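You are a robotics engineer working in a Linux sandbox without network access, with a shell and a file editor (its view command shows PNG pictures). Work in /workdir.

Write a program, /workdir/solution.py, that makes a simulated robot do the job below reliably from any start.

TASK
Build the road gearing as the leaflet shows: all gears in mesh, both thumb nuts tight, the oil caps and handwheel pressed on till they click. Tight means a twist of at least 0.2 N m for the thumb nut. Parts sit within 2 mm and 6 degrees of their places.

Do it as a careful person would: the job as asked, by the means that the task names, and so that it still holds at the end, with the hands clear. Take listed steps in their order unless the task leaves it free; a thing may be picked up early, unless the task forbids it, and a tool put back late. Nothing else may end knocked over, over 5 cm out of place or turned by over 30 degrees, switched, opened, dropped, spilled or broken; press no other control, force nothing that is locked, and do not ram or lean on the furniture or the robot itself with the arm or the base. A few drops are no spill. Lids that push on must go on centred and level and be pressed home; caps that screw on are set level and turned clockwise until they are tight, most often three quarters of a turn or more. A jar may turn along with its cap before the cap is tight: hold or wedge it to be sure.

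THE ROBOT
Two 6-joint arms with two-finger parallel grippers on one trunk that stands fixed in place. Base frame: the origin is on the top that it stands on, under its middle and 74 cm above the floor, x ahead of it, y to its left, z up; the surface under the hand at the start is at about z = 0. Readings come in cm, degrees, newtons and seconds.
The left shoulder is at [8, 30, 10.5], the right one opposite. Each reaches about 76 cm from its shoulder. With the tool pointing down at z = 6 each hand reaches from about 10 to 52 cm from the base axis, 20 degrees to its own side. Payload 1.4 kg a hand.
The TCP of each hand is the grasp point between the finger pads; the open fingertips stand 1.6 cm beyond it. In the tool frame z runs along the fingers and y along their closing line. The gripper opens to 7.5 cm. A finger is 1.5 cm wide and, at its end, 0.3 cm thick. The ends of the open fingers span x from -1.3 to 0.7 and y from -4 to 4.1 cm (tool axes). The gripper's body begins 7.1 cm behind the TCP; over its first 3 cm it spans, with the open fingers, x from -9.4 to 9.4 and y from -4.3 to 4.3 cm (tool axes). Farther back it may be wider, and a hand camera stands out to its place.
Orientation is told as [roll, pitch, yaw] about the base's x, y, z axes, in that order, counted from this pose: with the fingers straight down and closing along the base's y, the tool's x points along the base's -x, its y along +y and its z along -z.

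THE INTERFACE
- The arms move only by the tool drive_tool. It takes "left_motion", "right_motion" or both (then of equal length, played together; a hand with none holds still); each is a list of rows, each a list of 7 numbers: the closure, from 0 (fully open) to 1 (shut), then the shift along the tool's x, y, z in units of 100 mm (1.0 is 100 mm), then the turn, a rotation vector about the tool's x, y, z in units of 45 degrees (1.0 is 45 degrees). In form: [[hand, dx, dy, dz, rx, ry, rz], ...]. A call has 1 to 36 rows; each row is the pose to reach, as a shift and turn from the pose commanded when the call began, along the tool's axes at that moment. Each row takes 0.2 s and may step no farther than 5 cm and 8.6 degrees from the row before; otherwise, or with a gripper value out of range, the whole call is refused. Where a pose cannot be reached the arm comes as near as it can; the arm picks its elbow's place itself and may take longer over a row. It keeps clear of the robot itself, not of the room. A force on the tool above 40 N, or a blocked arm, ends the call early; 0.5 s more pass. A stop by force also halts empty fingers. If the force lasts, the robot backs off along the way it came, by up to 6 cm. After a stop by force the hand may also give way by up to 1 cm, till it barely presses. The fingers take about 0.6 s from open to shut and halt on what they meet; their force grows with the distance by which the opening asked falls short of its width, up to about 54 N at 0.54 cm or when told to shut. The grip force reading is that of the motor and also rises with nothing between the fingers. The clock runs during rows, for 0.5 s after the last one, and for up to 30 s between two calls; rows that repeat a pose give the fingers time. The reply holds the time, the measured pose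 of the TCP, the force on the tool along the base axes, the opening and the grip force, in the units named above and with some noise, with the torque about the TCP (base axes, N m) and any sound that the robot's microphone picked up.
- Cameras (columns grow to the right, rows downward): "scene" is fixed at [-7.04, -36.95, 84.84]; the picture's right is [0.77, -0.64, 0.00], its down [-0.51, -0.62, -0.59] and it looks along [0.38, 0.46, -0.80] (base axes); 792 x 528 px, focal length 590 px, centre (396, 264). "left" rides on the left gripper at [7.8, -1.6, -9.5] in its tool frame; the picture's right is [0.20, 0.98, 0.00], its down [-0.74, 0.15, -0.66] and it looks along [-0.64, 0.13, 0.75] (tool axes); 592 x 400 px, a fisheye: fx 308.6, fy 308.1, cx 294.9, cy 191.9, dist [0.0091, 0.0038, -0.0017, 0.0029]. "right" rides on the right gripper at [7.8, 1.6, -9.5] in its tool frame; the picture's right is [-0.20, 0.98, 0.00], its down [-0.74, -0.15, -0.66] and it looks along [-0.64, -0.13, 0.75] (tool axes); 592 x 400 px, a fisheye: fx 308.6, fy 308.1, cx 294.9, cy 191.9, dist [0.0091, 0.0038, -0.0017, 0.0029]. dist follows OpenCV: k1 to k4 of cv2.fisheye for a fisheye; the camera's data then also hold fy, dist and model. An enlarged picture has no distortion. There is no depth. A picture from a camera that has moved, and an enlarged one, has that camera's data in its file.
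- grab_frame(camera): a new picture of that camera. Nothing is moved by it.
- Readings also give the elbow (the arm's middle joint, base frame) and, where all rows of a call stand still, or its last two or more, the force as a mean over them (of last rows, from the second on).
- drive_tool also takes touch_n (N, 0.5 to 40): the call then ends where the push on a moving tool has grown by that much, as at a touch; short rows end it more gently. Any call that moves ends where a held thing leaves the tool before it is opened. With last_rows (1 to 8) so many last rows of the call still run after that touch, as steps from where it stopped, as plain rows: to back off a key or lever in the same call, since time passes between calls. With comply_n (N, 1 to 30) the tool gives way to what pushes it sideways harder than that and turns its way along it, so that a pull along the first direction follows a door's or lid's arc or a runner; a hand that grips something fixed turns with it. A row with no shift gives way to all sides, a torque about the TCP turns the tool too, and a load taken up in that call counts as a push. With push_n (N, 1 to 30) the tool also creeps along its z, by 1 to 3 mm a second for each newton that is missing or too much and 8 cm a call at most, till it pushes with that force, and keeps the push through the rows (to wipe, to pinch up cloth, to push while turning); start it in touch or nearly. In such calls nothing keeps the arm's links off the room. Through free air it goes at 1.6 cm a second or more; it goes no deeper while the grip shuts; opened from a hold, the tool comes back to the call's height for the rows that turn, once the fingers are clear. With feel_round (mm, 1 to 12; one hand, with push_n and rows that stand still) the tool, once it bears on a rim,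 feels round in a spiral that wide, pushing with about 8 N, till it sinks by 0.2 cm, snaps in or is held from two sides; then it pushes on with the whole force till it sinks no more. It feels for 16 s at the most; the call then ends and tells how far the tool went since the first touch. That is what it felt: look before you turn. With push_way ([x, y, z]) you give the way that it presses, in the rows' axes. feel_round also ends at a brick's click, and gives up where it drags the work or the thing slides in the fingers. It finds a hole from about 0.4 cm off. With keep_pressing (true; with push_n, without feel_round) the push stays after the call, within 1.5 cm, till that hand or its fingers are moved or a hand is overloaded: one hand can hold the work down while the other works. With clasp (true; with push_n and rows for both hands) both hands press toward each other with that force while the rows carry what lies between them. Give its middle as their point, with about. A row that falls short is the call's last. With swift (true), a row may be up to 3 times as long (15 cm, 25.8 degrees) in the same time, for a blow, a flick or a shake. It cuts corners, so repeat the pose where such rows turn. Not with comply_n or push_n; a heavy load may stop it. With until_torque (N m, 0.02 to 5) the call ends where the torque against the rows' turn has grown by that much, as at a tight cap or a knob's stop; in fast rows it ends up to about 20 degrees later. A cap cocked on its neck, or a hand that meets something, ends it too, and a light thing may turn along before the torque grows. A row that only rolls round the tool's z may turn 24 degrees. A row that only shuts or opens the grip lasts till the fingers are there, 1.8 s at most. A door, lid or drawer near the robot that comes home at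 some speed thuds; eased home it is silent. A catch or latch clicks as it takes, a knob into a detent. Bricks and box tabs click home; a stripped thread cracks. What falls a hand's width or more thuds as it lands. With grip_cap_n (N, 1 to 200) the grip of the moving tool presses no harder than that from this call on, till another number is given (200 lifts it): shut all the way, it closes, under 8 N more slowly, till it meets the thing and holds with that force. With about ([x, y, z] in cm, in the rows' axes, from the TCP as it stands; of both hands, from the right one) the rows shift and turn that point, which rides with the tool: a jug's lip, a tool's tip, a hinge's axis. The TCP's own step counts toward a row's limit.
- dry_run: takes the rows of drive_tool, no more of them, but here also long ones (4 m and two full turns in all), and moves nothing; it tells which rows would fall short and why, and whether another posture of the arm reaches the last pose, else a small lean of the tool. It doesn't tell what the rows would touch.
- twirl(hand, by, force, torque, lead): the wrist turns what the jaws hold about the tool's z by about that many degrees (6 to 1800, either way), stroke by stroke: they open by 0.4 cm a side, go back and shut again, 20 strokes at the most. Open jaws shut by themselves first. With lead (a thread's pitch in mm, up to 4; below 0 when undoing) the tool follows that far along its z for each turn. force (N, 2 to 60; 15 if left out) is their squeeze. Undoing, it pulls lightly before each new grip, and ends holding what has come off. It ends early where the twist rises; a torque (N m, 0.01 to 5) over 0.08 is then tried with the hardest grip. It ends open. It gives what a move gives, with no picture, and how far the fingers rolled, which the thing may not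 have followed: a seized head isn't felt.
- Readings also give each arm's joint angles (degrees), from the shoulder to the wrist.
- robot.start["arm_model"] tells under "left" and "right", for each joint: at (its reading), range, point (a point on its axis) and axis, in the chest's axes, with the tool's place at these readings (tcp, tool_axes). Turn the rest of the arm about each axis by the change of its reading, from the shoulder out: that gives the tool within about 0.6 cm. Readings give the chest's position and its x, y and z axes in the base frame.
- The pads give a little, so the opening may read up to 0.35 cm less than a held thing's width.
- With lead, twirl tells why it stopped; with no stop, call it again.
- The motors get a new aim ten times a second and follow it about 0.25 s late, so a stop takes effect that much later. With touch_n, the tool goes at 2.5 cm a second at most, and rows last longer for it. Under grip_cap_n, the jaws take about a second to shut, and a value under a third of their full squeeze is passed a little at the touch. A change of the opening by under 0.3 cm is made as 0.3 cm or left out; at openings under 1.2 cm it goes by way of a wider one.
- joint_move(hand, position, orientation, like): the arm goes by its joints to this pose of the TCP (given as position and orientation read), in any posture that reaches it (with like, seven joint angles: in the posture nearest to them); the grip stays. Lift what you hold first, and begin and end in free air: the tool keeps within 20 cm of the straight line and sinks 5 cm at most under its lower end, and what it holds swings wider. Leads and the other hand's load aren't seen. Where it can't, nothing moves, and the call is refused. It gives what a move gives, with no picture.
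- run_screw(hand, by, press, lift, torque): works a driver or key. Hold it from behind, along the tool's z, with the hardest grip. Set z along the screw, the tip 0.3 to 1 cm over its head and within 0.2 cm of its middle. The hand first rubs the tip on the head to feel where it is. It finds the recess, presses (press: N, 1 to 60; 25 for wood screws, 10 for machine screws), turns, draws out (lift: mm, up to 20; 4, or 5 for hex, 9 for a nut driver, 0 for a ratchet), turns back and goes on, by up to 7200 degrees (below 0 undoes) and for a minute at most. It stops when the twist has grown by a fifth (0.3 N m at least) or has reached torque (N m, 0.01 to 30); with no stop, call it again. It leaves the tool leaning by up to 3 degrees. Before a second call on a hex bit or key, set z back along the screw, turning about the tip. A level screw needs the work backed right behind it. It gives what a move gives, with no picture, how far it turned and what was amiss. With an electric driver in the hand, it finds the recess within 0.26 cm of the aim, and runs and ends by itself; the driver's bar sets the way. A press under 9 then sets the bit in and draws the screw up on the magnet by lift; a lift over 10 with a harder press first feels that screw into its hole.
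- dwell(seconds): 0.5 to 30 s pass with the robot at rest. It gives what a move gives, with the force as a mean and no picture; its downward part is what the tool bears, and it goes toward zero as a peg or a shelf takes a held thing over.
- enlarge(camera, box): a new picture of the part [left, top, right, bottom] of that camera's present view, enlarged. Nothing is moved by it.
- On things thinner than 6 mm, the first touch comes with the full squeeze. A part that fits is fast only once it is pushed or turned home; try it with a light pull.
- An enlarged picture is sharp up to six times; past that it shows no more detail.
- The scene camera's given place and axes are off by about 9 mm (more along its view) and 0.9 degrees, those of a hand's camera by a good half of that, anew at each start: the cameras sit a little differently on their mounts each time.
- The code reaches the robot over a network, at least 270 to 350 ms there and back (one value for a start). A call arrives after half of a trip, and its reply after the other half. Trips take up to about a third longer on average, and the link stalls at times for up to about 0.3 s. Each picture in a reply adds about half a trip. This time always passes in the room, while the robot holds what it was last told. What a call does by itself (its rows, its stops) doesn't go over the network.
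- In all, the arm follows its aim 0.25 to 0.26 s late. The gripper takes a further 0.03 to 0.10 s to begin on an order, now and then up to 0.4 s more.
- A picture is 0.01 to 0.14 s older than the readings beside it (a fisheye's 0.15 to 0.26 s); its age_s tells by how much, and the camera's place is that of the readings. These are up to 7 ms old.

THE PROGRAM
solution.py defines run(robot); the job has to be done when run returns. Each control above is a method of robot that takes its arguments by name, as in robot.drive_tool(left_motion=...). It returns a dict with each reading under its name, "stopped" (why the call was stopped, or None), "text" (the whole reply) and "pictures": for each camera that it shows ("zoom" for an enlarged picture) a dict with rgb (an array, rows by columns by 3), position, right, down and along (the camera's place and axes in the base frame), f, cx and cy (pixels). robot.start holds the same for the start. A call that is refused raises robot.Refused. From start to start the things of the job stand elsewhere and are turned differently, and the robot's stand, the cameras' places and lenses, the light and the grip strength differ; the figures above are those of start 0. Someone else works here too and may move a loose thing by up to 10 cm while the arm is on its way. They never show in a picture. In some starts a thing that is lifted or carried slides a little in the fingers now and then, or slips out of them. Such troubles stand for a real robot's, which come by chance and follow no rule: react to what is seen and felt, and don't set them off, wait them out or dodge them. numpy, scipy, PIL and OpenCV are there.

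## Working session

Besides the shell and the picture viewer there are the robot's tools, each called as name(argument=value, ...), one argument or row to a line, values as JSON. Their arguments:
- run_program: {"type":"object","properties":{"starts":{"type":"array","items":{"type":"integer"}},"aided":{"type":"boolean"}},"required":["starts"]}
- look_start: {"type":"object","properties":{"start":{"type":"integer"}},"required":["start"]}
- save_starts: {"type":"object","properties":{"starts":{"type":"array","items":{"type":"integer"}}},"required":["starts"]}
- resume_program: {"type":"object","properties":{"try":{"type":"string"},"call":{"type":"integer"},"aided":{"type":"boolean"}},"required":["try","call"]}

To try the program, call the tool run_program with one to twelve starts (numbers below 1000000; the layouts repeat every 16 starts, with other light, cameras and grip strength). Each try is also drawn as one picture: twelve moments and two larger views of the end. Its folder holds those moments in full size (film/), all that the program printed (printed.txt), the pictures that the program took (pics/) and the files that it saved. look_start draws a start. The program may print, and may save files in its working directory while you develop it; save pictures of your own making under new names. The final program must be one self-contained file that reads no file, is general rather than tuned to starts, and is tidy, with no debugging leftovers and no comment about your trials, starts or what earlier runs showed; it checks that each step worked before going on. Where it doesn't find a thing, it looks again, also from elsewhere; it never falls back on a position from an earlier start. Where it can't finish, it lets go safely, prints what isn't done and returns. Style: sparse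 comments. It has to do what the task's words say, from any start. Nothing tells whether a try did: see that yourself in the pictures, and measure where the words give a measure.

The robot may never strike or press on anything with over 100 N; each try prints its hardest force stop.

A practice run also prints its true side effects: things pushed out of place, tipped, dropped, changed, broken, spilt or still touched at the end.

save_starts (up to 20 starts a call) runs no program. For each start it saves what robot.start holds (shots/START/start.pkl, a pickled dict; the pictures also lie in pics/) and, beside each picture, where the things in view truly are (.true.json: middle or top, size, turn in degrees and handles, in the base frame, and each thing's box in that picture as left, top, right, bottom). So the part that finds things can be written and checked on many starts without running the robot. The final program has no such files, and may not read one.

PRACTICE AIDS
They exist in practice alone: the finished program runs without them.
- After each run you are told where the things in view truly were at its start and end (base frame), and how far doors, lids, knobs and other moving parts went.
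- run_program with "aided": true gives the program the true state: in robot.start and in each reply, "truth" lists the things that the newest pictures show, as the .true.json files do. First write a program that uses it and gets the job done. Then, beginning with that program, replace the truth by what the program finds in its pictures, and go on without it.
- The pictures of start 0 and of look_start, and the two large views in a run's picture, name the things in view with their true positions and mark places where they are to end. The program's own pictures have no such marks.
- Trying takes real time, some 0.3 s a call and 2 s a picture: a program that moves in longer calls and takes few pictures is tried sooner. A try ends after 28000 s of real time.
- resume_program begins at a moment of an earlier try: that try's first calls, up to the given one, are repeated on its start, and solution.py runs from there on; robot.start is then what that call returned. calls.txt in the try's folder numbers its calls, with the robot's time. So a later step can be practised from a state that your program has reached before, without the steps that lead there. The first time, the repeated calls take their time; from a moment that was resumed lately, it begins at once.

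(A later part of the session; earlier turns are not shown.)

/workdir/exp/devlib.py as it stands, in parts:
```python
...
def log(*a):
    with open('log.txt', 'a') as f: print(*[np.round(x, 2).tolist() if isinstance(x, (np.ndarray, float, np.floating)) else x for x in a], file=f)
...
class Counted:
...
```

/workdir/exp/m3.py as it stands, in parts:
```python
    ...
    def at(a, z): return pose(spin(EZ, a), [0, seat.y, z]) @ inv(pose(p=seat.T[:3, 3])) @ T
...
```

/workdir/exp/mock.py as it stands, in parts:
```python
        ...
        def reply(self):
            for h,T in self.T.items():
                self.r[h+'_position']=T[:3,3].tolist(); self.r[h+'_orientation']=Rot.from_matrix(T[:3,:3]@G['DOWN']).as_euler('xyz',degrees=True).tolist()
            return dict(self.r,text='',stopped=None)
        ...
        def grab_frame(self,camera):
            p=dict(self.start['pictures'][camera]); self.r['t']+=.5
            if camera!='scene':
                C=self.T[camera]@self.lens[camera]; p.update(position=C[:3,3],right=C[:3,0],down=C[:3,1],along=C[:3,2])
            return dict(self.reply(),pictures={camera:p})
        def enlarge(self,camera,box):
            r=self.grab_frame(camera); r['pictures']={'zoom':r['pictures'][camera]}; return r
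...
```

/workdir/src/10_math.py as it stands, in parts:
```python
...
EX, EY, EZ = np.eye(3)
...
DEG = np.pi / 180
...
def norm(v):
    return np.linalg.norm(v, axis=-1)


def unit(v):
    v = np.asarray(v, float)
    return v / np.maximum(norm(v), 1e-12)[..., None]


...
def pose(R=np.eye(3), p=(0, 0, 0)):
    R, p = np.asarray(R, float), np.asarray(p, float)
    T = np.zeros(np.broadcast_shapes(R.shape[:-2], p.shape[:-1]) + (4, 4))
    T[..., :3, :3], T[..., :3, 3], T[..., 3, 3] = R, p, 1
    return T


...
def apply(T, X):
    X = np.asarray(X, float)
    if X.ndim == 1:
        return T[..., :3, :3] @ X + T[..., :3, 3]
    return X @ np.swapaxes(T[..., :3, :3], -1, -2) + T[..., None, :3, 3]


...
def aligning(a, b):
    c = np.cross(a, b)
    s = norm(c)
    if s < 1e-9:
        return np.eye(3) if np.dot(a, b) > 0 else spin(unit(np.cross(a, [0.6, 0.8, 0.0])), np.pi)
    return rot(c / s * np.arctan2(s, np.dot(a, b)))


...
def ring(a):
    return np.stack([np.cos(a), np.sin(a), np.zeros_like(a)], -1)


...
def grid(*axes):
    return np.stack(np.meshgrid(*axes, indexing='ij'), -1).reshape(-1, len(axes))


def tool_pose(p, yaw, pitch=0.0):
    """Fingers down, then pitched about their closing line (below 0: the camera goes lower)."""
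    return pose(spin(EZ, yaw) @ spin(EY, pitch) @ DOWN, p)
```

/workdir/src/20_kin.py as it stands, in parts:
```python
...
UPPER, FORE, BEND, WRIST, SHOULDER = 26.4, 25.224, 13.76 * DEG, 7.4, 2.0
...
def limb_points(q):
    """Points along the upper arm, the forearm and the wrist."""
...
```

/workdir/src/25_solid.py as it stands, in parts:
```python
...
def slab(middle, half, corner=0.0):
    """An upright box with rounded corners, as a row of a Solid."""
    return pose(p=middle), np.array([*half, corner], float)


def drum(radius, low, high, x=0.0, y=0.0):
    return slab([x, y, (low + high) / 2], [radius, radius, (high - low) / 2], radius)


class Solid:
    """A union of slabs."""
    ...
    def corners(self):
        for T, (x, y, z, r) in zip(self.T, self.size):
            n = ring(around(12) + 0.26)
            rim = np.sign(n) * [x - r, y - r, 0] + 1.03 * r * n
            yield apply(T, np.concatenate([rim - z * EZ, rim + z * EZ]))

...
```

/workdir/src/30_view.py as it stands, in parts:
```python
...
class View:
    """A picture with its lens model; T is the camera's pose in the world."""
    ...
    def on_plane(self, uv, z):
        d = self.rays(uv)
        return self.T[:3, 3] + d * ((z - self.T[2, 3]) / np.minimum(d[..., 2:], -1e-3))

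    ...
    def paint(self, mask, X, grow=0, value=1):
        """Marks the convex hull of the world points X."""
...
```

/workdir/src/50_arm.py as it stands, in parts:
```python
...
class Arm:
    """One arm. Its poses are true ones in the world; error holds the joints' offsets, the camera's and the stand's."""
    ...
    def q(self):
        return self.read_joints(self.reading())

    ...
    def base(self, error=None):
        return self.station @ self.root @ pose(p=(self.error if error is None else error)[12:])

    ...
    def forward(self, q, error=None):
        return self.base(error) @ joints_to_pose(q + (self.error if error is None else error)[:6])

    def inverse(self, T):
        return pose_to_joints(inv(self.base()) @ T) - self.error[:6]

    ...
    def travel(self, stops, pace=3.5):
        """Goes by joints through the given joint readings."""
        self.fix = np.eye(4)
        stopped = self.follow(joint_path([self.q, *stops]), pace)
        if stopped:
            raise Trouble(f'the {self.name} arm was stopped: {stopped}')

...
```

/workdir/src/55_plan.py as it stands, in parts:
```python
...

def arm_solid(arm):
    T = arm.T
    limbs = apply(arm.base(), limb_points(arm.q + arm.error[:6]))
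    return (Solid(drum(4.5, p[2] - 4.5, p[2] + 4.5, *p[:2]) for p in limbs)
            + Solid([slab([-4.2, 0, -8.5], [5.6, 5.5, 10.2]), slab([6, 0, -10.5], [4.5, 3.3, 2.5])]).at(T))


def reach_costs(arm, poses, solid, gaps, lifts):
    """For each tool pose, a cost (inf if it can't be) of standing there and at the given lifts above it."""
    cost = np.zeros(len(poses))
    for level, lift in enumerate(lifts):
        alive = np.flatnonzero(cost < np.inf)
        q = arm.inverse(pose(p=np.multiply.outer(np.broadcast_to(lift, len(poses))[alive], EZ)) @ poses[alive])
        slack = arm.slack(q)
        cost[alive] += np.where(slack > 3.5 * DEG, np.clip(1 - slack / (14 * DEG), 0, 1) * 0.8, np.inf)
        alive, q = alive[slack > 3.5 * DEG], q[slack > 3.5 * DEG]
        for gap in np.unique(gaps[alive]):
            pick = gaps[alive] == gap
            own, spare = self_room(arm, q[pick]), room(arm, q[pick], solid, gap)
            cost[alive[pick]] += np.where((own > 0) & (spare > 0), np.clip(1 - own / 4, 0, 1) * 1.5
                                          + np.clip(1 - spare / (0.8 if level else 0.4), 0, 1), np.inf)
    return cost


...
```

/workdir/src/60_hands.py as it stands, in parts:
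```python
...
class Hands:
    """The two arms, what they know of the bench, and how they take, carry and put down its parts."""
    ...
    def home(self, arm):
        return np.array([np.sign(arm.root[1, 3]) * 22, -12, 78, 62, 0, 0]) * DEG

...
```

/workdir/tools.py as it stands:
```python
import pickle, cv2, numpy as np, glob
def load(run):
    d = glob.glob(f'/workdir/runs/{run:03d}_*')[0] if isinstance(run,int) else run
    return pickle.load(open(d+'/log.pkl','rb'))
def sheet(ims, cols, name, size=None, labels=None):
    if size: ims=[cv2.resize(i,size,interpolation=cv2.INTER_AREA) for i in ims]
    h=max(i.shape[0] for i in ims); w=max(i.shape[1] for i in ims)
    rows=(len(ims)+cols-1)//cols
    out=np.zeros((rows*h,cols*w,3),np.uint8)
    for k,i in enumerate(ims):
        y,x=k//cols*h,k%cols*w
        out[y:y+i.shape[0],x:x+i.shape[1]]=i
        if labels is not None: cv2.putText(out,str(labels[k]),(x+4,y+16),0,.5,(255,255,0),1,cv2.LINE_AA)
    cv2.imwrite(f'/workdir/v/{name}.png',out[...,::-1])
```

```bash
cd /workdir
cat > exp/c1.py <<'E'
def run(robot):
    robot = Counted(robot); job = Hands(robot); out = []
    def pack(r, key):
        p = dict(r['pictures'][key]); p['rgb'] = cv2.imencode('.jpg', p['rgb'], [1, 96, cv2.IMWRITE_JPEG_SAMPLING_FACTOR, cv2.IMWRITE_JPEG_SAMPLING_FACTOR_444])[1]; return p
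    try:
        for A in job.arms:
            s = np.sign(A.root[1, 3]); A.travel([A.inverse(tool_pose([32, 30 * s, 14], 0, -5 * DEG)), job.home(A)])
        for k, q0 in enumerate((22, 75)):
            for A in job.arms:
                if k: q = job.home(A); q[0] *= q0 / 22; A.travel([q])
            r = robot.grab_frame(camera='scene'); d = dict(reply={a: b for a, b in r.items() if a != 'pictures'}, whole=pack(r, 'scene'), tiles=[])
            v = View(r['pictures']['scene'])
            for i in range(6):
                for j in range(6):
                    box = [132 * i, 88 * j, 132 * i + 132, 88 * j + 88]
                    P = v.on_plane(grid(box[::2], box[1::2]), 0)
                    if P[:, 0].max() > -2 and P[:, 0].min() < 62 and P[:, 1].max() > -52 and P[:, 1].min() < 54:
                        d['tiles'].append((box, pack(robot.enlarge(camera='scene', box=box), 'zoom')))
            out.append(d)
    except Exception: log(traceback.format_exc())
    pickle.dump(dict(views=out, start={a: b for a, b in robot.start.items() if a != 'pictures'}, first={c: pack(robot.start, c) for c in ('scene', 'left', 'right')}), open('scene.pkl', 'wb'))
E
./mk exp/c1.py
```

```text
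(no output)
```

run_program(
  starts=[0,1,2,3,4,5,6,7],
  aided=true,
)

```text
start 0: the program ran to its end; ended at 40 s after 52 calls; force stops 0; side effects: none; picture: runs/015_start0/film.png
truly, at the start (base frame, cm): stub axle middle [34.5, -11.8, 3.7], turned -90.0 degrees; stub axle middle [34.5, -16.0, 3.7], turned -90.0 degrees; stub axle middle [34.5, -20.2, 3.7], turned -90.0 degrees; pinion shaft middle [55.7, -19.8, 4.1], turned 64.0 degrees; short spacer middle [32.8, -2.9, 0.5], turned 36.0 degrees; tall spacer middle [40.0, 39.3, 1.0], turned -167.0 degrees; double gear middle [22.1, 37.8, 1.6], turned 169.0 degrees; double gear middle [33.8, 31.3, 1.6], turned -95.0 degrees; final drive gear middle [44.0, 24.8, 1.1], turned -85.0 degrees; bearing bridge middle [36.5, 9.4, 1.9], turned -90.0 degrees; pillar middle [28.5, -12.5, 4.6], turned -90.0 degrees; pillar middle [28.5, -19.5, 4.6], turned -90.0 degrees; thumb nut middle [45.6, 12.7, 0.7], turned 88.0 degrees; thumb nut middle [42.0, 2.5, 0.7], turned -104.0 degrees; oil cap middle [16.7, -10.7, 0.9], turned -137.0 degrees; oil cap middle [12.7, -21.2, 0.9], turned 28.0 degrees
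truly, at the end (base frame, cm): stub axle middle [34.5, -11.8, 3.7], turned -90.0 degrees; stub axle middle [34.5, -16.0, 3.7], turned -90.0 degrees; stub axle middle [34.5, -20.2, 3.7], turned -90.0 degrees; pinion shaft middle [55.7, -19.8, 4.1], turned 64.0 degrees; short spacer middle [32.8, -2.9, 0.5], turned 36.0 degrees; tall spacer middle [40.0, 39.3, 1.0], turned -167.0 degrees; double gear middle [22.1, 37.8, 1.6], turned 169.0 degrees; double gear middle [33.8, 31.3, 1.6], turned -95.0 degrees; final drive gear middle [44.0, 24.8, 1.1], turned -85.0 degrees; bearing bridge middle [36.5, 9.4, 1.9], turned -90.0 degrees; pillar middle [28.5, -12.5, 4.6], turned -90.0 degrees; pillar middle [28.5, -19.5, 4.6], turned -90.0 degrees; thumb nut middle [45.6, 12.7, 0.7], turned 88.0 degrees; thumb nut middle [42.0, 2.5, 0.7], turned -104.0 degrees; oil cap middle [16.7, -10.7, 0.9], turned -137.0 degrees; handwheel middle [42.7, -16.3, 2.9], turned -86.0 degrees

start 1: the program ran to its end; ended at 47 s after 70 calls; force stops 0; side effects: none; picture: runs/015_start1/film.png
truly, at the start (base frame, cm): stub axle middle [34.5, -11.8, 3.7], turned -90.0 degrees; stub axle middle [34.5, -16.0, 3.7], turned -90.0 degrees; stub axle middle [34.5, -20.2, 3.7], turned -90.0 degrees; pinion shaft middle [9.2, -17.7, 4.1], turned 61.0 degrees; short spacer middle [10.3, 16.6, 0.5], turned 14.0 degrees; tall spacer middle [34.5, 46.7, 1.0], turned 71.0 degrees; double gear middle [30.4, 31.7, 1.6], turned -109.0 degrees; double gear middle [17.6, 33.1, 1.6], turned 12.0 degrees; final drive gear middle [42.7, 26.0, 1.1], turned -103.0 degrees; bearing bridge middle [39.9, 6.4, 1.5], turned -108.0 degrees; pillar middle [28.5, -12.5, 4.6], turned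 -90.0 degrees; pillar middle [28.5, -19.5, 4.6], turned -90.0 degrees; thumb nut middle [43.1, 7.0, 0.7], turned -92.0 degrees; thumb nut middle [39.4, -27.6, 0.7], turned 155.0 degrees; oil cap middle [24.7, -29.8, 0.9], turned -40.0 degrees; oil cap middle [30.9, -28.5, 0.9], turned -169.0 degrees
truly, at the end (base frame, cm): stub axle middle [34.5, -11.8, 3.7], turned -90.0 degrees; stub axle middle [34.5, -16.0, 3.7], turned -90.0 degrees; stub axle middle [34.5, -20.2, 3.7], turned -90.0 degrees; pinion shaft middle [9.2, -17.7, 4.1], turned 61.0 degrees; short spacer middle [10.3, 16.6, 0.5], turned 14.0 degrees; tall spacer middle [34.5, 46.7, 1.0], turned 71.0 degrees; double gear middle [30.4, 31.7, 1.6], turned -109.0 degrees; double gear middle [17.6, 33.1, 1.6], turned 12.0 degrees; final drive gear middle [42.7, 26.0, 1.1], turned -103.0 degrees; bearing bridge middle [39.9, 6.4, 1.5], turned -108.0 degrees; pillar middle [28.5, -12.5, 4.6], turned -90.0 degrees; pillar middle [28.5, -19.5, 4.6], turned -90.0 degrees; thumb nut middle [43.1, 7.0, 0.7], turned -92.0 degrees; thumb nut middle [39.4, -27.6, 0.7], turned 155.0 degrees; oil cap middle [24.7, -29.8, 0.9], turned -40.0 degrees; oil cap middle [30.9, -28.5, 0.9], turned -169.0 degrees

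start 2: the program ran to its end; ended at 42 s after 60 calls; force stops 0; side effects: none; picture: runs/015_start2/film.png
truly, at the start (base frame, cm): stub axle middle [34.5, -11.8, 3.7], turned -90.0 degrees; stub axle middle [34.5, -16.0, 3.7], turned -90.0 degrees; stub axle middle [34.5, -20.2, 3.7], turned -90.0 degrees; pinion shaft middle [24.5, -27.8, 4.1], turned -153.0 degrees; short spacer middle [43.7, 9.4, 0.5], turned -33.0 degrees; tall spacer middle [44.9, 21.2, 1.0], turned 1.0 degrees; double gear middle [20.4, 38.0, 1.6], turned 101.0 degrees; double gear middle [30.7, 48.0, 1.6], turned 86.0 degrees; final drive gear middle [33.0, 32.1, 1.1], turned -102.0 degrees; bearing bridge middle [36.5, 9.4, 1.9], turned -90.0 degrees; pillar middle [28.5, -12.5, 4.6], turned -90.0 degrees; pillar middle [28.5, -19.5, 4.6], turned -90.0 degrees; thumb nut middle [13.1, 7.4, 0.7], turned -59.0 degrees; thumb nut middle [4.4, 8.0, 0.7], turned 102.0 degrees; oil cap middle [34.4, -28.8, 0.9], turned 65.0 degrees; oil cap middle [49.6, -14.2, 0.9], turned 4.0 degrees
truly, at the end (base frame, cm): stub axle middle [34.5, -11.8, 3.7], turned -90.0 degrees; stub axle middle [34.5, -16.0, 3.7], turned -90.0 degrees; stub axle middle [34.5, -20.2, 3.7], turned -90.0 degrees; pinion shaft middle [24.5, -27.8, 4.1], turned -153.0 degrees; short spacer middle [43.7, 9.4, 0.5], turned -33.0 degrees; tall spacer middle [44.9, 21.2, 1.0], turned 1.0 degrees; double gear middle [20.4, 38.0, 1.6], turned 101.0 degrees; double gear middle [30.7, 48.0, 1.6], turned 86.0 degrees; final drive gear middle [33.0, 32.1, 1.1], turned -102.0 degrees; bearing bridge middle [36.5, 9.4, 1.9], turned -90.0 degrees; pillar middle [28.5, -12.5, 4.6], turned -90.0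 degrees; pillar middle [28.5, -19.5, 4.6], turned -90.0 degrees; thumb nut middle [13.1, 7.4, 0.7], turned -59.0 degrees; thumb nut middle [4.4, 8.0, 0.7], turned 102.0 degrees; oil cap middle [34.4, -28.8, 0.9], turned 65.0 degrees; oil cap middle [49.6, -14.2, 0.9], turned 4.0 degrees

start 3: the program ran to its end; ended at 43 s after 64 calls; force stops 0; side effects: none; picture: runs/015_start3/film.png
truly, at the start (base frame, cm): stub axle middle [34.5, -11.8, 3.7], turned -90.0 degrees; stub axle middle [34.5, -16.0, 3.7], turned -90.0 degrees; stub axle middle [34.5, -20.2, 3.7], turned -90.0 degrees; pinion shaft middle [43.9, 9.8, 4.1], turned 146.0 degrees; short spacer middle [8.8, 11.2, 0.5], turned 35.0 degrees; tall spacer middle [24.3, 30.1, 1.0], turned 127.0 degrees; double gear middle [14.5, 39.1, 1.6], turned 175.0 degrees; double gear middle [41.4, 34.1, 1.6], turned -156.0 degrees; final drive gear middle [15.8, 21.0, 1.1], turned -41.0 degrees; bearing bridge middle [36.5, 9.4, 1.9], turned -90.0 degrees; pillar middle [28.5, -12.5, 4.6], turned -90.0 degrees; pillar middle [28.5, -19.5, 4.6], turned -90.0 degrees; thumb nut middle [49.7, -20.5, 0.7], turned 109.0 degrees; thumb nut middle [12.0, -1.6, 0.7], turned 132.0 degrees; oil cap middle [46.5, -2.4, 0.9], turned 166.0 degrees; oil cap middle [34.7, -28.8, 0.9], turned 101.0 degrees
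truly, at the end (base frame, cm): stub axle middle [34.5, -11.8, 3.7], turned -90.0 degrees; stub axle middle [34.5, -16.0, 3.7], turned -90.0 degrees; stub axle middle [34.5, -20.2, 3.7], turned -90.0 degrees; pinion shaft middle [43.9, 9.8, 4.1], turned 146.0 degrees; short spacer middle [8.8, 11.2, 0.5], turned 35.0 degrees; tall spacer middle [24.3, 30.1, 1.0], turned 127.0 degrees; double gear middle [14.5, 39.1, 1.6], turned 175.0 degrees; double gear middle [41.4, 34.1, 1.6], turned -156.0 degrees; final drive gear middle [15.8, 21.0, 1.1], turned -41.0 degrees; bearing bridge middle [36.5, 9.4, 1.9], turned -90.0 degrees; pillar middle [28.5, -12.5, 4.6], turned -90.0 degrees; pillar middle [28.5, -19.5, 4.6], turned -90.0 degrees; thumb nut middle [49.7, -20.5, 0.7], turned 109.0 degrees; thumb nut middle [12.0, -1.6, 0.7], turned 132.0 degrees; oil cap middle [46.5, -2.4, 0.9], turned 166.0 degrees; oil cap middle [34.7, -28.8, 0.9], turned 101.0 degrees

start 4: the program ran to its end; ended at 39 s after 56 calls; force stops 0; side effects: none; picture: runs/015_start4/film.png
truly, at the start (base frame, cm): stub axle middle [34.5, -21.8, 3.7], turned -90.0 degrees; stub axle middle [34.5, -26.0, 3.7], turned -90.0 degrees; stub axle middle [34.5, -30.2, 3.7], turned -90.0 degrees; pinion shaft middle [48.5, -37.0, 4.1], turned 177.0 degrees; short spacer middle [42.1, 11.5, 0.5], turned 158.0 degrees; tall spacer middle [23.6, -18.5, 1.0], turned -4.0 degrees; double gear middle [11.8, 16.5, 1.6], turned 51.0 degrees; double gear middle [33.7, 22.7, 1.6], turned 109.0 degrees; final drive gear middle [44.4, 19.5, 1.1], turned -100.0 degrees; bearing bridge middle [36.5, -0.6, 1.9], turned -90.0 degrees; pillar middle [28.5, -22.5, 4.6], turned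 -90.0 degrees; pillar middle [28.5, -29.5, 4.6], turned -90.0 degrees; thumb nut middle [13.2, -1.5, 0.7], turned -68.0 degrees; thumb nut middle [15.1, -22.1, 0.7], turned -16.0 degrees; oil cap middle [34.0, -17.1, 0.9], turned 3.0 degrees; oil cap middle [13.3, -29.6, 0.9], turned -10.0 degrees
truly, at the end (base frame, cm): stub axle middle [34.5, -21.8, 3.7], turned -90.0 degrees; stub axle middle [34.5, -26.0, 3.7], turned -90.0 degrees; stub axle middle [34.5, -30.2, 3.7], turned -90.0 degrees; pinion shaft middle [48.5, -37.0, 4.1], turned 177.0 degrees; short spacer middle [42.1, 11.5, 0.5], turned 158.0 degrees; tall spacer middle [23.6, -18.5, 1.0], turned -4.0 degrees; double gear middle [33.7, 22.7, 1.6], turned 109.0 degrees; final drive gear middle [44.4, 19.5, 1.1], turned -100.0 degrees; bearing bridge middle [36.5, -0.6, 1.9], turned -90.0 degrees; pillar middle [28.5, -22.5, 4.6], turned -90.0 degrees; pillar middle [28.5, -29.5, 4.6], turned -90.0 degrees; thumb nut middle [13.2, -1.5, 0.7], turned -68.0 degrees; thumb nut middle [15.1, -22.1, 0.7], turned -16.0 degrees; oil cap middle [34.0, -17.1, 0.9], turned 3.0 degrees; oil cap middle [13.3, -29.6, 0.9], turned -10.0 degrees; oil cap middle [46.0, -18.6, 0.8], turned 99.0 degrees

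start 5: the program ran to its end; ended at 34 s after 46 calls; force stops 0; side effects: none; picture: runs/015_start5/film.png
truly, at the start (base frame, cm): stub axle middle [34.5, -16.8, 3.7], turned -90.0 degrees; stub axle middle [34.5, -21.0, 3.7], turned -90.0 degrees; stub axle middle [34.5, -25.2, 3.7], turned -90.0 degrees; pinion shaft middle [22.7, -32.9, 4.1], turned 169.0 degrees; short spacer middle [44.9, -8.4, 0.5], turned 18.0 degrees; tall spacer middle [21.9, 25.6, 1.0], turned 52.0 degrees; double gear middle [30.5, 29.3, 1.6], turned 104.0 degrees; double gear middle [43.9, 14.5, 1.6], turned -77.0 degrees; final drive gear middle [46.3, 31.9, 1.1], turned 24.0 degrees; bearing bridge middle [36.5, 4.4, 1.9], turned -90.0 degrees; pillar middle [28.5, -17.5, 4.6], turned -90.0 degrees; pillar middle [28.5, -24.5, 4.6], turned -90.0 degrees; thumb nut middle [43.4, -39.2, 0.7], turned 67.0 degrees; thumb nut middle [5.3, -10.5, 0.7], turned 90.0 degrees; oil cap middle [18.4, 11.1, 0.9], turned -3.0 degrees; oil cap middle [15.8, -13.0, 0.9], turned 92.0 degrees
truly, at the end (base frame, cm): stub axle middle [34.5, -16.8, 3.7], turned -90.0 degrees; stub axle middle [34.5, -21.0, 3.7], turned -90.0 degrees; stub axle middle [34.5, -25.2, 3.7], turned -90.0 degrees; pinion shaft middle [22.7, -32.9, 4.1], turned 169.0 degrees; short spacer middle [44.9, -8.4, 0.5], turned 18.0 degrees; tall spacer middle [21.9, 25.6, 1.0], turned 52.0 degrees; double gear middle [30.5, 29.3, 1.6], turned 104.0 degrees; double gear middle [43.9, 14.5, 1.6], turned -77.0 degrees; final drive gear middle [46.3, 31.9, 1.1], turned 24.0 degrees; bearing bridge middle [36.5, 4.4, 1.9], turned -90.0 degrees; pillar middle [28.5, -17.5, 4.6], turned -90.0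 degrees; pillar middle [28.5, -24.5, 4.6], turned -90.0 degrees; thumb nut middle [5.3, -10.5, 0.7], turned 90.0 degrees; flywheel middle [26.5, 58.6, 6.1], turned 90.0 degrees; spoke middle [15.4, -65.0, 1.8], turned -90.0 degrees; spoke middle [11.8, -65.0, 1.8], turned -90.0 degrees

start 6: the program ran to its end; ended at 37 s after 52 calls; force stops 0; side effects: none; picture: runs/015_start6/film.png
truly, at the start (base frame, cm): stub axle middle [34.5, -21.8, 3.7], turned -90.0 degrees; stub axle middle [34.5, -26.0, 3.7], turned -90.0 degrees; stub axle middle [34.5, -30.2, 3.7], turned -90.0 degrees; pinion shaft middle [11.6, -14.7, 1.3], turned 71.0 degrees; short spacer middle [43.5, 4.1, 0.5], turned -10.0 degrees; tall spacer middle [15.7, -10.2, 1.0], turned -113.0 degrees; double gear middle [20.1, 29.1, 1.6], turned 71.0 degrees; double gear middle [30.8, 33.4, 1.6], turned -10.0 degrees; final drive gear middle [42.4, 24.6, 1.1], turned -100.0 degrees; bearing bridge middle [34.5, 4.3, 1.6], turned 81.0 degrees; pillar middle [28.5, -22.5, 4.6], turned -90.0 degrees; pillar middle [28.5, -29.5, 4.6], turned -90.0 degrees; thumb nut middle [7.1, 7.0, 0.7], turned 60.0 degrees; thumb nut middle [45.9, -6.0, 0.7], turned -87.0 degrees; oil cap middle [34.9, -17.5, 0.9], turned -152.0 degrees; oil cap middle [53.5, -24.6, 0.9], turned -14.0 degrees
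truly, at the end (base frame, cm): stub axle middle [34.5, -21.8, 3.7], turned -90.0 degrees; stub axle middle [34.5, -26.0, 3.7], turned -90.0 degrees; stub axle middle [34.5, -30.2, 3.7], turned -90.0 degrees; pinion shaft middle [11.6, -14.7, 1.3], turned 71.0 degrees; short spacer middle [43.5, 4.1, 0.5], turned -10.0 degrees; tall spacer middle [15.7, -10.2, 1.0], turned -113.0 degrees; double gear middle [20.1, 29.1, 1.6], turned 71.0 degrees; double gear middle [30.8, 33.4, 1.6], turned -10.0 degrees; final drive gear middle [42.4, 24.6, 1.1], turned -100.0 degrees; bearing bridge middle [34.5, 4.3, 1.6], turned 81.0 degrees; pillar middle [28.5, -22.5, 4.6], turned -90.0 degrees; pillar middle [28.5, -29.5, 4.6], turned -90.0 degrees; thumb nut middle [7.1, 7.0, 0.7], turned 60.0 degrees; thumb nut middle [45.9, -6.0, 0.7], turned -87.0 degrees; oil cap middle [34.9, -17.5, 0.9], turned -152.0 degrees; oil cap middle [53.5, -24.6, 0.9], turned -14.0 degrees

start 7: the program ran to its end; ended at 45 s after 56 calls; force stops 0; side effects: none; picture: runs/015_start7/film.png
truly, at the start (base frame, cm): stub axle middle [34.5, -11.8, 3.7], turned -90.0 degrees; stub axle middle [34.5, -16.0, 3.7], turned -90.0 degrees; stub axle middle [34.5, -20.2, 3.7], turned -90.0 degrees; pinion shaft middle [20.7, -29.1, 4.1], turned 114.0 degrees; short spacer middle [45.1, -1.6, 0.5], turned -45.0 degrees; tall spacer middle [27.4, 28.4, 1.0], turned 154.0 degrees; double gear middle [20.5, 40.9, 1.6], turned -89.0 degrees; double gear middle [31.3, 38.7, 1.6], turned -123.0 degrees; final drive gear middle [44.9, 30.2, 1.1], turned -80.0 degrees; bearing bridge middle [36.5, 9.4, 1.9], turned -90.0 degrees; pillar middle [28.5, -12.5, 4.6], turned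 -90.0 degrees; pillar middle [28.5, -19.5, 4.6], turned -90.0 degrees; thumb nut middle [46.1, 13.8, 0.7], turned 121.0 degrees; thumb nut middle [40.5, -0.7, 0.7], turned 80.0 degrees; oil cap middle [43.6, 7.2, 0.9], turned -26.0 degrees; oil cap middle [42.9, 0.0, 0.8], turned -24.0 degrees
truly, at the end (base frame, cm): pinion shaft middle [20.7, -29.1, 4.1], turned 114.0 degrees; short spacer middle [45.1, -1.6, 0.5], turned -45.0 degrees; tall spacer middle [27.4, 28.4, 1.0], turned 154.0 degrees; double gear middle [20.5, 40.9, 1.6], turned -89.0 degrees; double gear middle [31.3, 38.7, 1.6], turned -123.0 degrees; final drive gear middle [44.9, 30.2, 1.1], turned -80.0 degrees; bearing bridge middle [36.5, 9.4, 1.9], turned -90.0 degrees; thumb nut middle [46.1, 13.8, 0.7], turned 121.0 degrees; thumb nut middle [40.5, -0.7, 0.7], turned 80.0 degrees; oil cap middle [43.6, 7.2, 0.9], turned -26.0 degrees; oil cap middle [42.9, 0.0, 0.8], turned -24.0 degrees; handwheel middle [42.5, -16.4, 2.9], turned -85.0 degrees; flywheel middle [26.5, 63.6, 6.1], turned 90.0 degrees; end cap middle [39.5, 64.8, 4.4], turned 90.0 degrees; leaflet middle [39.4, -83.5, 13.3], turned -90.0 degrees; small crankshaft middle [38.0, 85.7, 3.4], turned 180.0 degrees
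```

```bash
cd /workdir && ./py -c "
from dev import *
ims=[]
for s in (1,4,7):
    D=pickle.load(open(f'runs/015_start{s}/scene.pkl','rb'))
    for d in D['views']: ims.append(cv2.imdecode(d['whole']['rgb'],1))
    p=d['tiles'][3][1]; print(d['tiles'][3][0],{k:v for k,v in p.items() if k!='rgb'},cv2.imdecode(p['rgb'],1).shape,{k:v for k,v in d['whole'].items() if k!='rgb'})
sheet(ims,2,'a')"
```

```text
[0, 264, 132, 352] {'position': array([ -3.25,  -6.75, 108.23]), 'right': array([ 0.23, -0.97,  0.  ]), 'down': array([-0.92, -0.22, -0.33]), 'along': array([ 0.32,  0.08, -0.94]), 'f': 4352.0, 'cx': 2376.0, 'cy': 0.0, 'age_s': 0.119} (528, 792, 3) {'position': array([ -3.25,  -6.75, 108.23]), 'right': array([ 0.23, -0.97,  0.  ]), 'down': array([-0.92, -0.22, -0.33]), 'along': array([ 0.32,  0.08, -0.94]), 'f': 725.3, 'cx': 396.0, 'cy': 264.0, 'age_s': 0.099}
[132, 88, 264, 176] {'position': array([-6.86, 43.22, 93.68]), 'right': array([-0.83, -0.55,  0.  ]), 'down': array([-0.46,  0.7 , -0.55]), 'along': array([ 0.3 , -0.46, -0.83]), 'f': 4004.7, 'cx': 1584.0, 'cy': 1056.0, 'age_s': 0.094} (528, 792, 3) {'position': array([-6.86, 43.22, 93.68]), 'right': array([-0.83, -0.55,  0.  ]), 'down': array([-0.46,  0.7 , -0.55]), 'along': array([ 0.3 , -0.46, -0.83]), 'f': 667.5, 'cx': 396.0, 'cy': 264.0, 'age_s': 0.082}
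[132, 264, 264, 352] {'position': array([-13.37, -43.69,  78.47]), 'right': array([ 0.8, -0.6,  0. ]), 'down': array([-0.44, -0.6 , -0.67]), 'along': array([ 0.4 ,  0.54, -0.74]), 'f': 4000.0, 'cx': 1584.0, 'cy': 0.0, 'age_s': 0.09} (528, 792, 3) {'position': array([-13.37, -43.69,  78.47]), 'right': array([ 0.8, -0.6,  0. ]), 'down': array([-0.44, -0.6 , -0.67]), 'along': array([ 0.4 ,  0.54, -0.74]), 'f': 666.7, 'cx': 396.0, 'cy': 264.0, 'age_s': 0.095}
```

View /workdir/v/a.png

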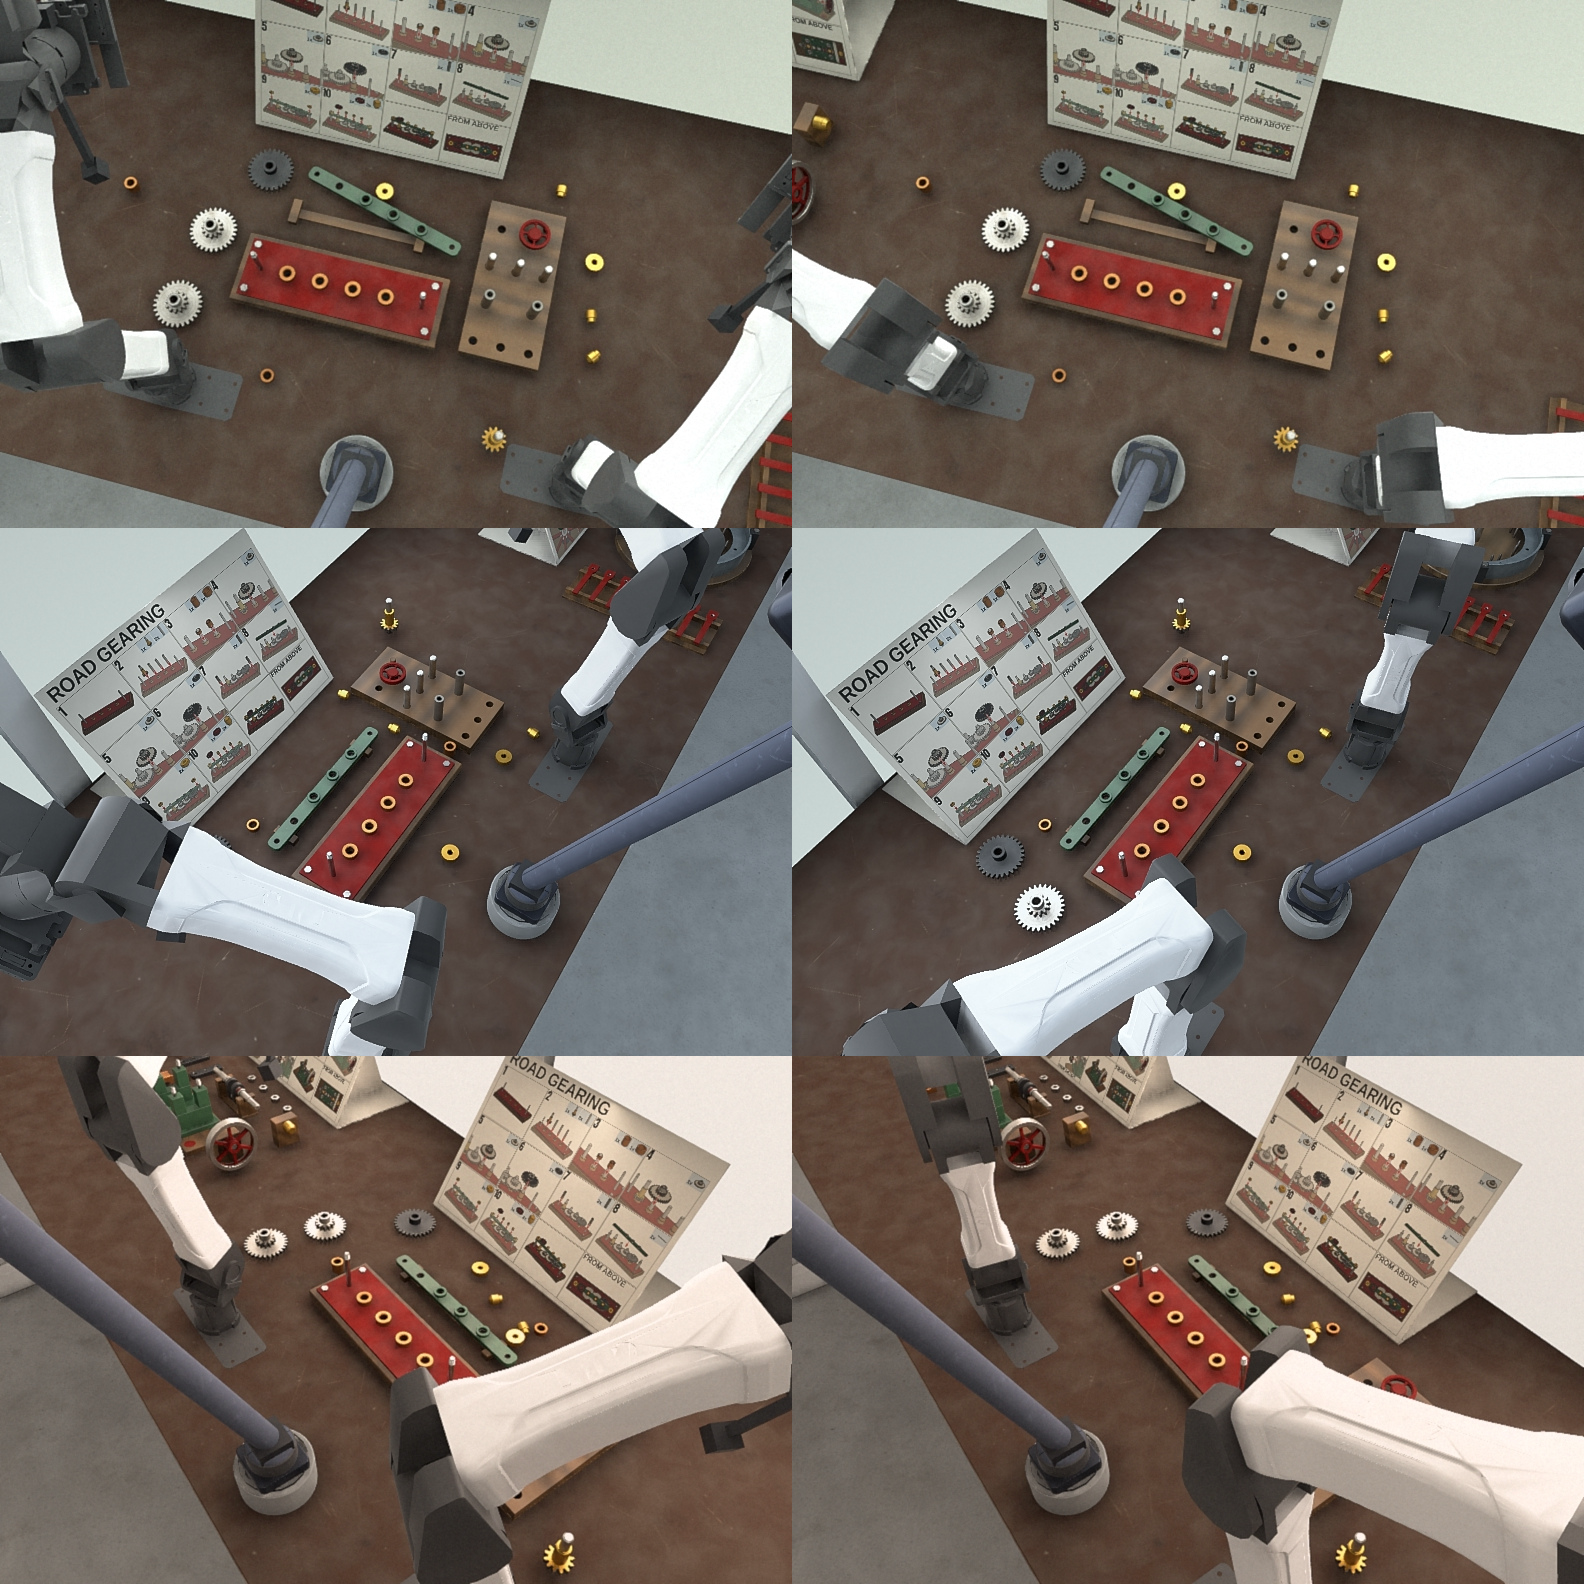

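```bash
cd /workdir
python3 - <<'E'
s=open('/workdir/src/55_plan.py').read()
a=s.index("def arm_solid(arm):"); b=s.index("def reach_costs")
s=s[:a]+'''def stand_solid(arm):
    """The arm's column, its foot plate and the mast."""
    x, y, z = arm.root[:3, 3]
    return Solid([drum(4.6, -z, 2), slab([0, 0, 0.2 - z], [3.9, 10.2, 0.2]), drum(5.6, -z, 4 - z, -x, -y),
                  drum(4.6, -z, 10 - z, -x, -y), drum(2.7, -z, 120, 0.9 - x, -y)]).at(arm.base())


def rod(a, b, radius, beyond):
    return pose(aligning(EZ, unit(b - a)), (a + b) / 2), np.array([radius, radius, norm(b - a) / 2 + beyond, radius])


def arm_solid(arm, q=None):
    q = arm.q if q is None else q
    P = apply(arm.base(), [SHOULDER * ring(q[0]), *limb_points(q + arm.error[:6])])
    return (Solid([rod(P[0], P[3], 4.6, 3), rod(P[3], P[4], 6.6, 5.5), rod(P[4], P[8], 5, 3), rod(P[8], P[10], 5, 3)])
            + Solid([slab([-4.4, 0, -11.5], [5.6, 5.5, 7]), slab([-2.2, 0, -1.5], [3.2, 4.6, 3.2]),
                     slab([5, 0, -11], [5.5, 3.5, 3])]).at(arm.forward(q)))


'''+s[b:]
open('/workdir/src/55_plan.py','w').write(s)
E
cat > exp/s1.py <<'E'
from dev import *
def un(p): return dict(p,rgb=cv2.imdecode(p['rgb'],1))
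class Rb: pass
ims=[]
for s in (1,4,7):
    D=pickle.load(open(f'runs/015_start{s}/scene.pkl','rb')); r=Rb(); r.start=dict(D['start'],pictures={c:un(p) for c,p in D['first'].items()})
    arms=[Arm(r,h) for h in ('left','right')]
    for d in D['views']:
        v=View(un(d['whole'])); m=np.zeros((v.h,v.w),np.uint8)
        for a in arms:
            a.reply=d['reply']
            for X in (arm_solid(a)+stand_solid(a)).corners(): v.paint(m,X)
        im=v.img.astype(np.uint8); cv2.drawContours(im,cv2.findContours(m,cv2.RETR_LIST,cv2.CHAIN_APPROX_NONE)[0],-1,(0,255,255),1); ims.append(im)
print(arms[0].root[:3,3])
sheet(ims,2,'a')
E
./py exp/s1.py
```

```text
Traceback (most recent call last):
  File "/workdir/exp/s1.py", line 12, in <module>
    for X in (arm_solid(a)+stand_solid(a)).corners(): v.paint(m,X)
              ~~~~~~~~~^^^
  File "/workdir/src/55_plan.py", line 102, in arm_solid
    q = arm.q if q is None else q
        ^^^^^
  File "/workdir/src/50_arm.py", line 41, in q
    return self.read_joints(self.reading())
                            ~~~~~~~~~~~~^^
  File "/workdir/src/50_arm.py", line 33, in reading
    roll, pitch, yaw = self.get('orientation') * DEG
                       ~~~~~~~~^^^^^^^^^^^^^^^
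  File "/workdir/src/50_arm.py", line 30, in get
    return np.array(self.reply[f'{self.name}_{key}'], float)
                    ~~~~~~~~~~^^^^^^^^^^^^^^^^^^^^^^
KeyError: 'left_orientation'
```

View /workdir/v/a.png

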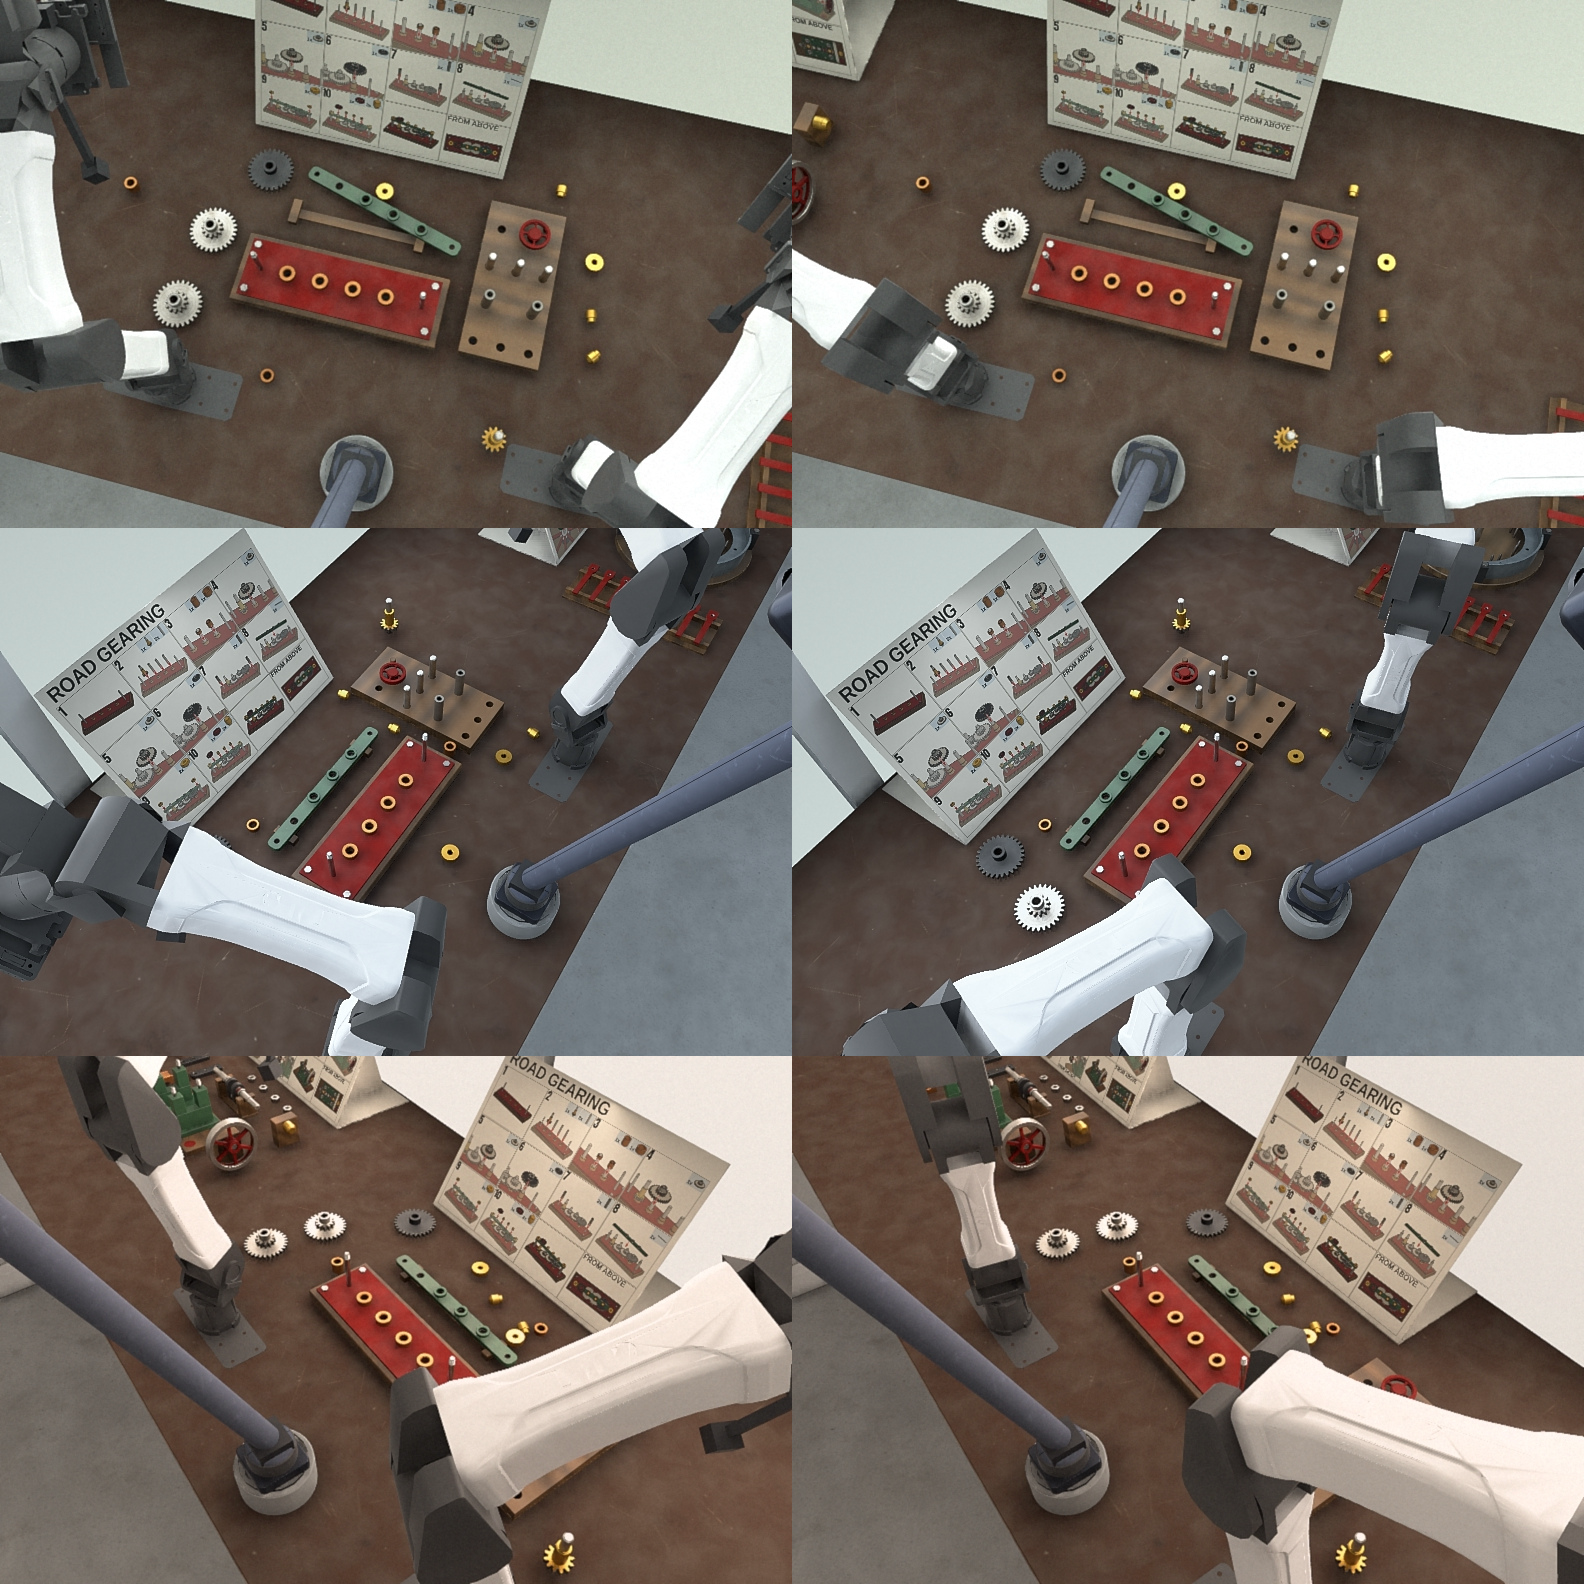

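```bash
cd /workdir && sed -i "s/a.reply=d\['reply'\]/q=np.array([np.sign(a.root[1,3])*(22 if d is D['views'][0] else 75),-12,78,62,0,0])*DEG/; s/arm_solid(a)+/arm_solid(a,q)+/; s/sheet(ims,2,'a')/sheet([ims[i] for i in (0,2,4,5)],2,'a',(660,440))/" exp/s1.py && ./py exp/s1.py
```

```text
[ 6.  30.  10.5]
```

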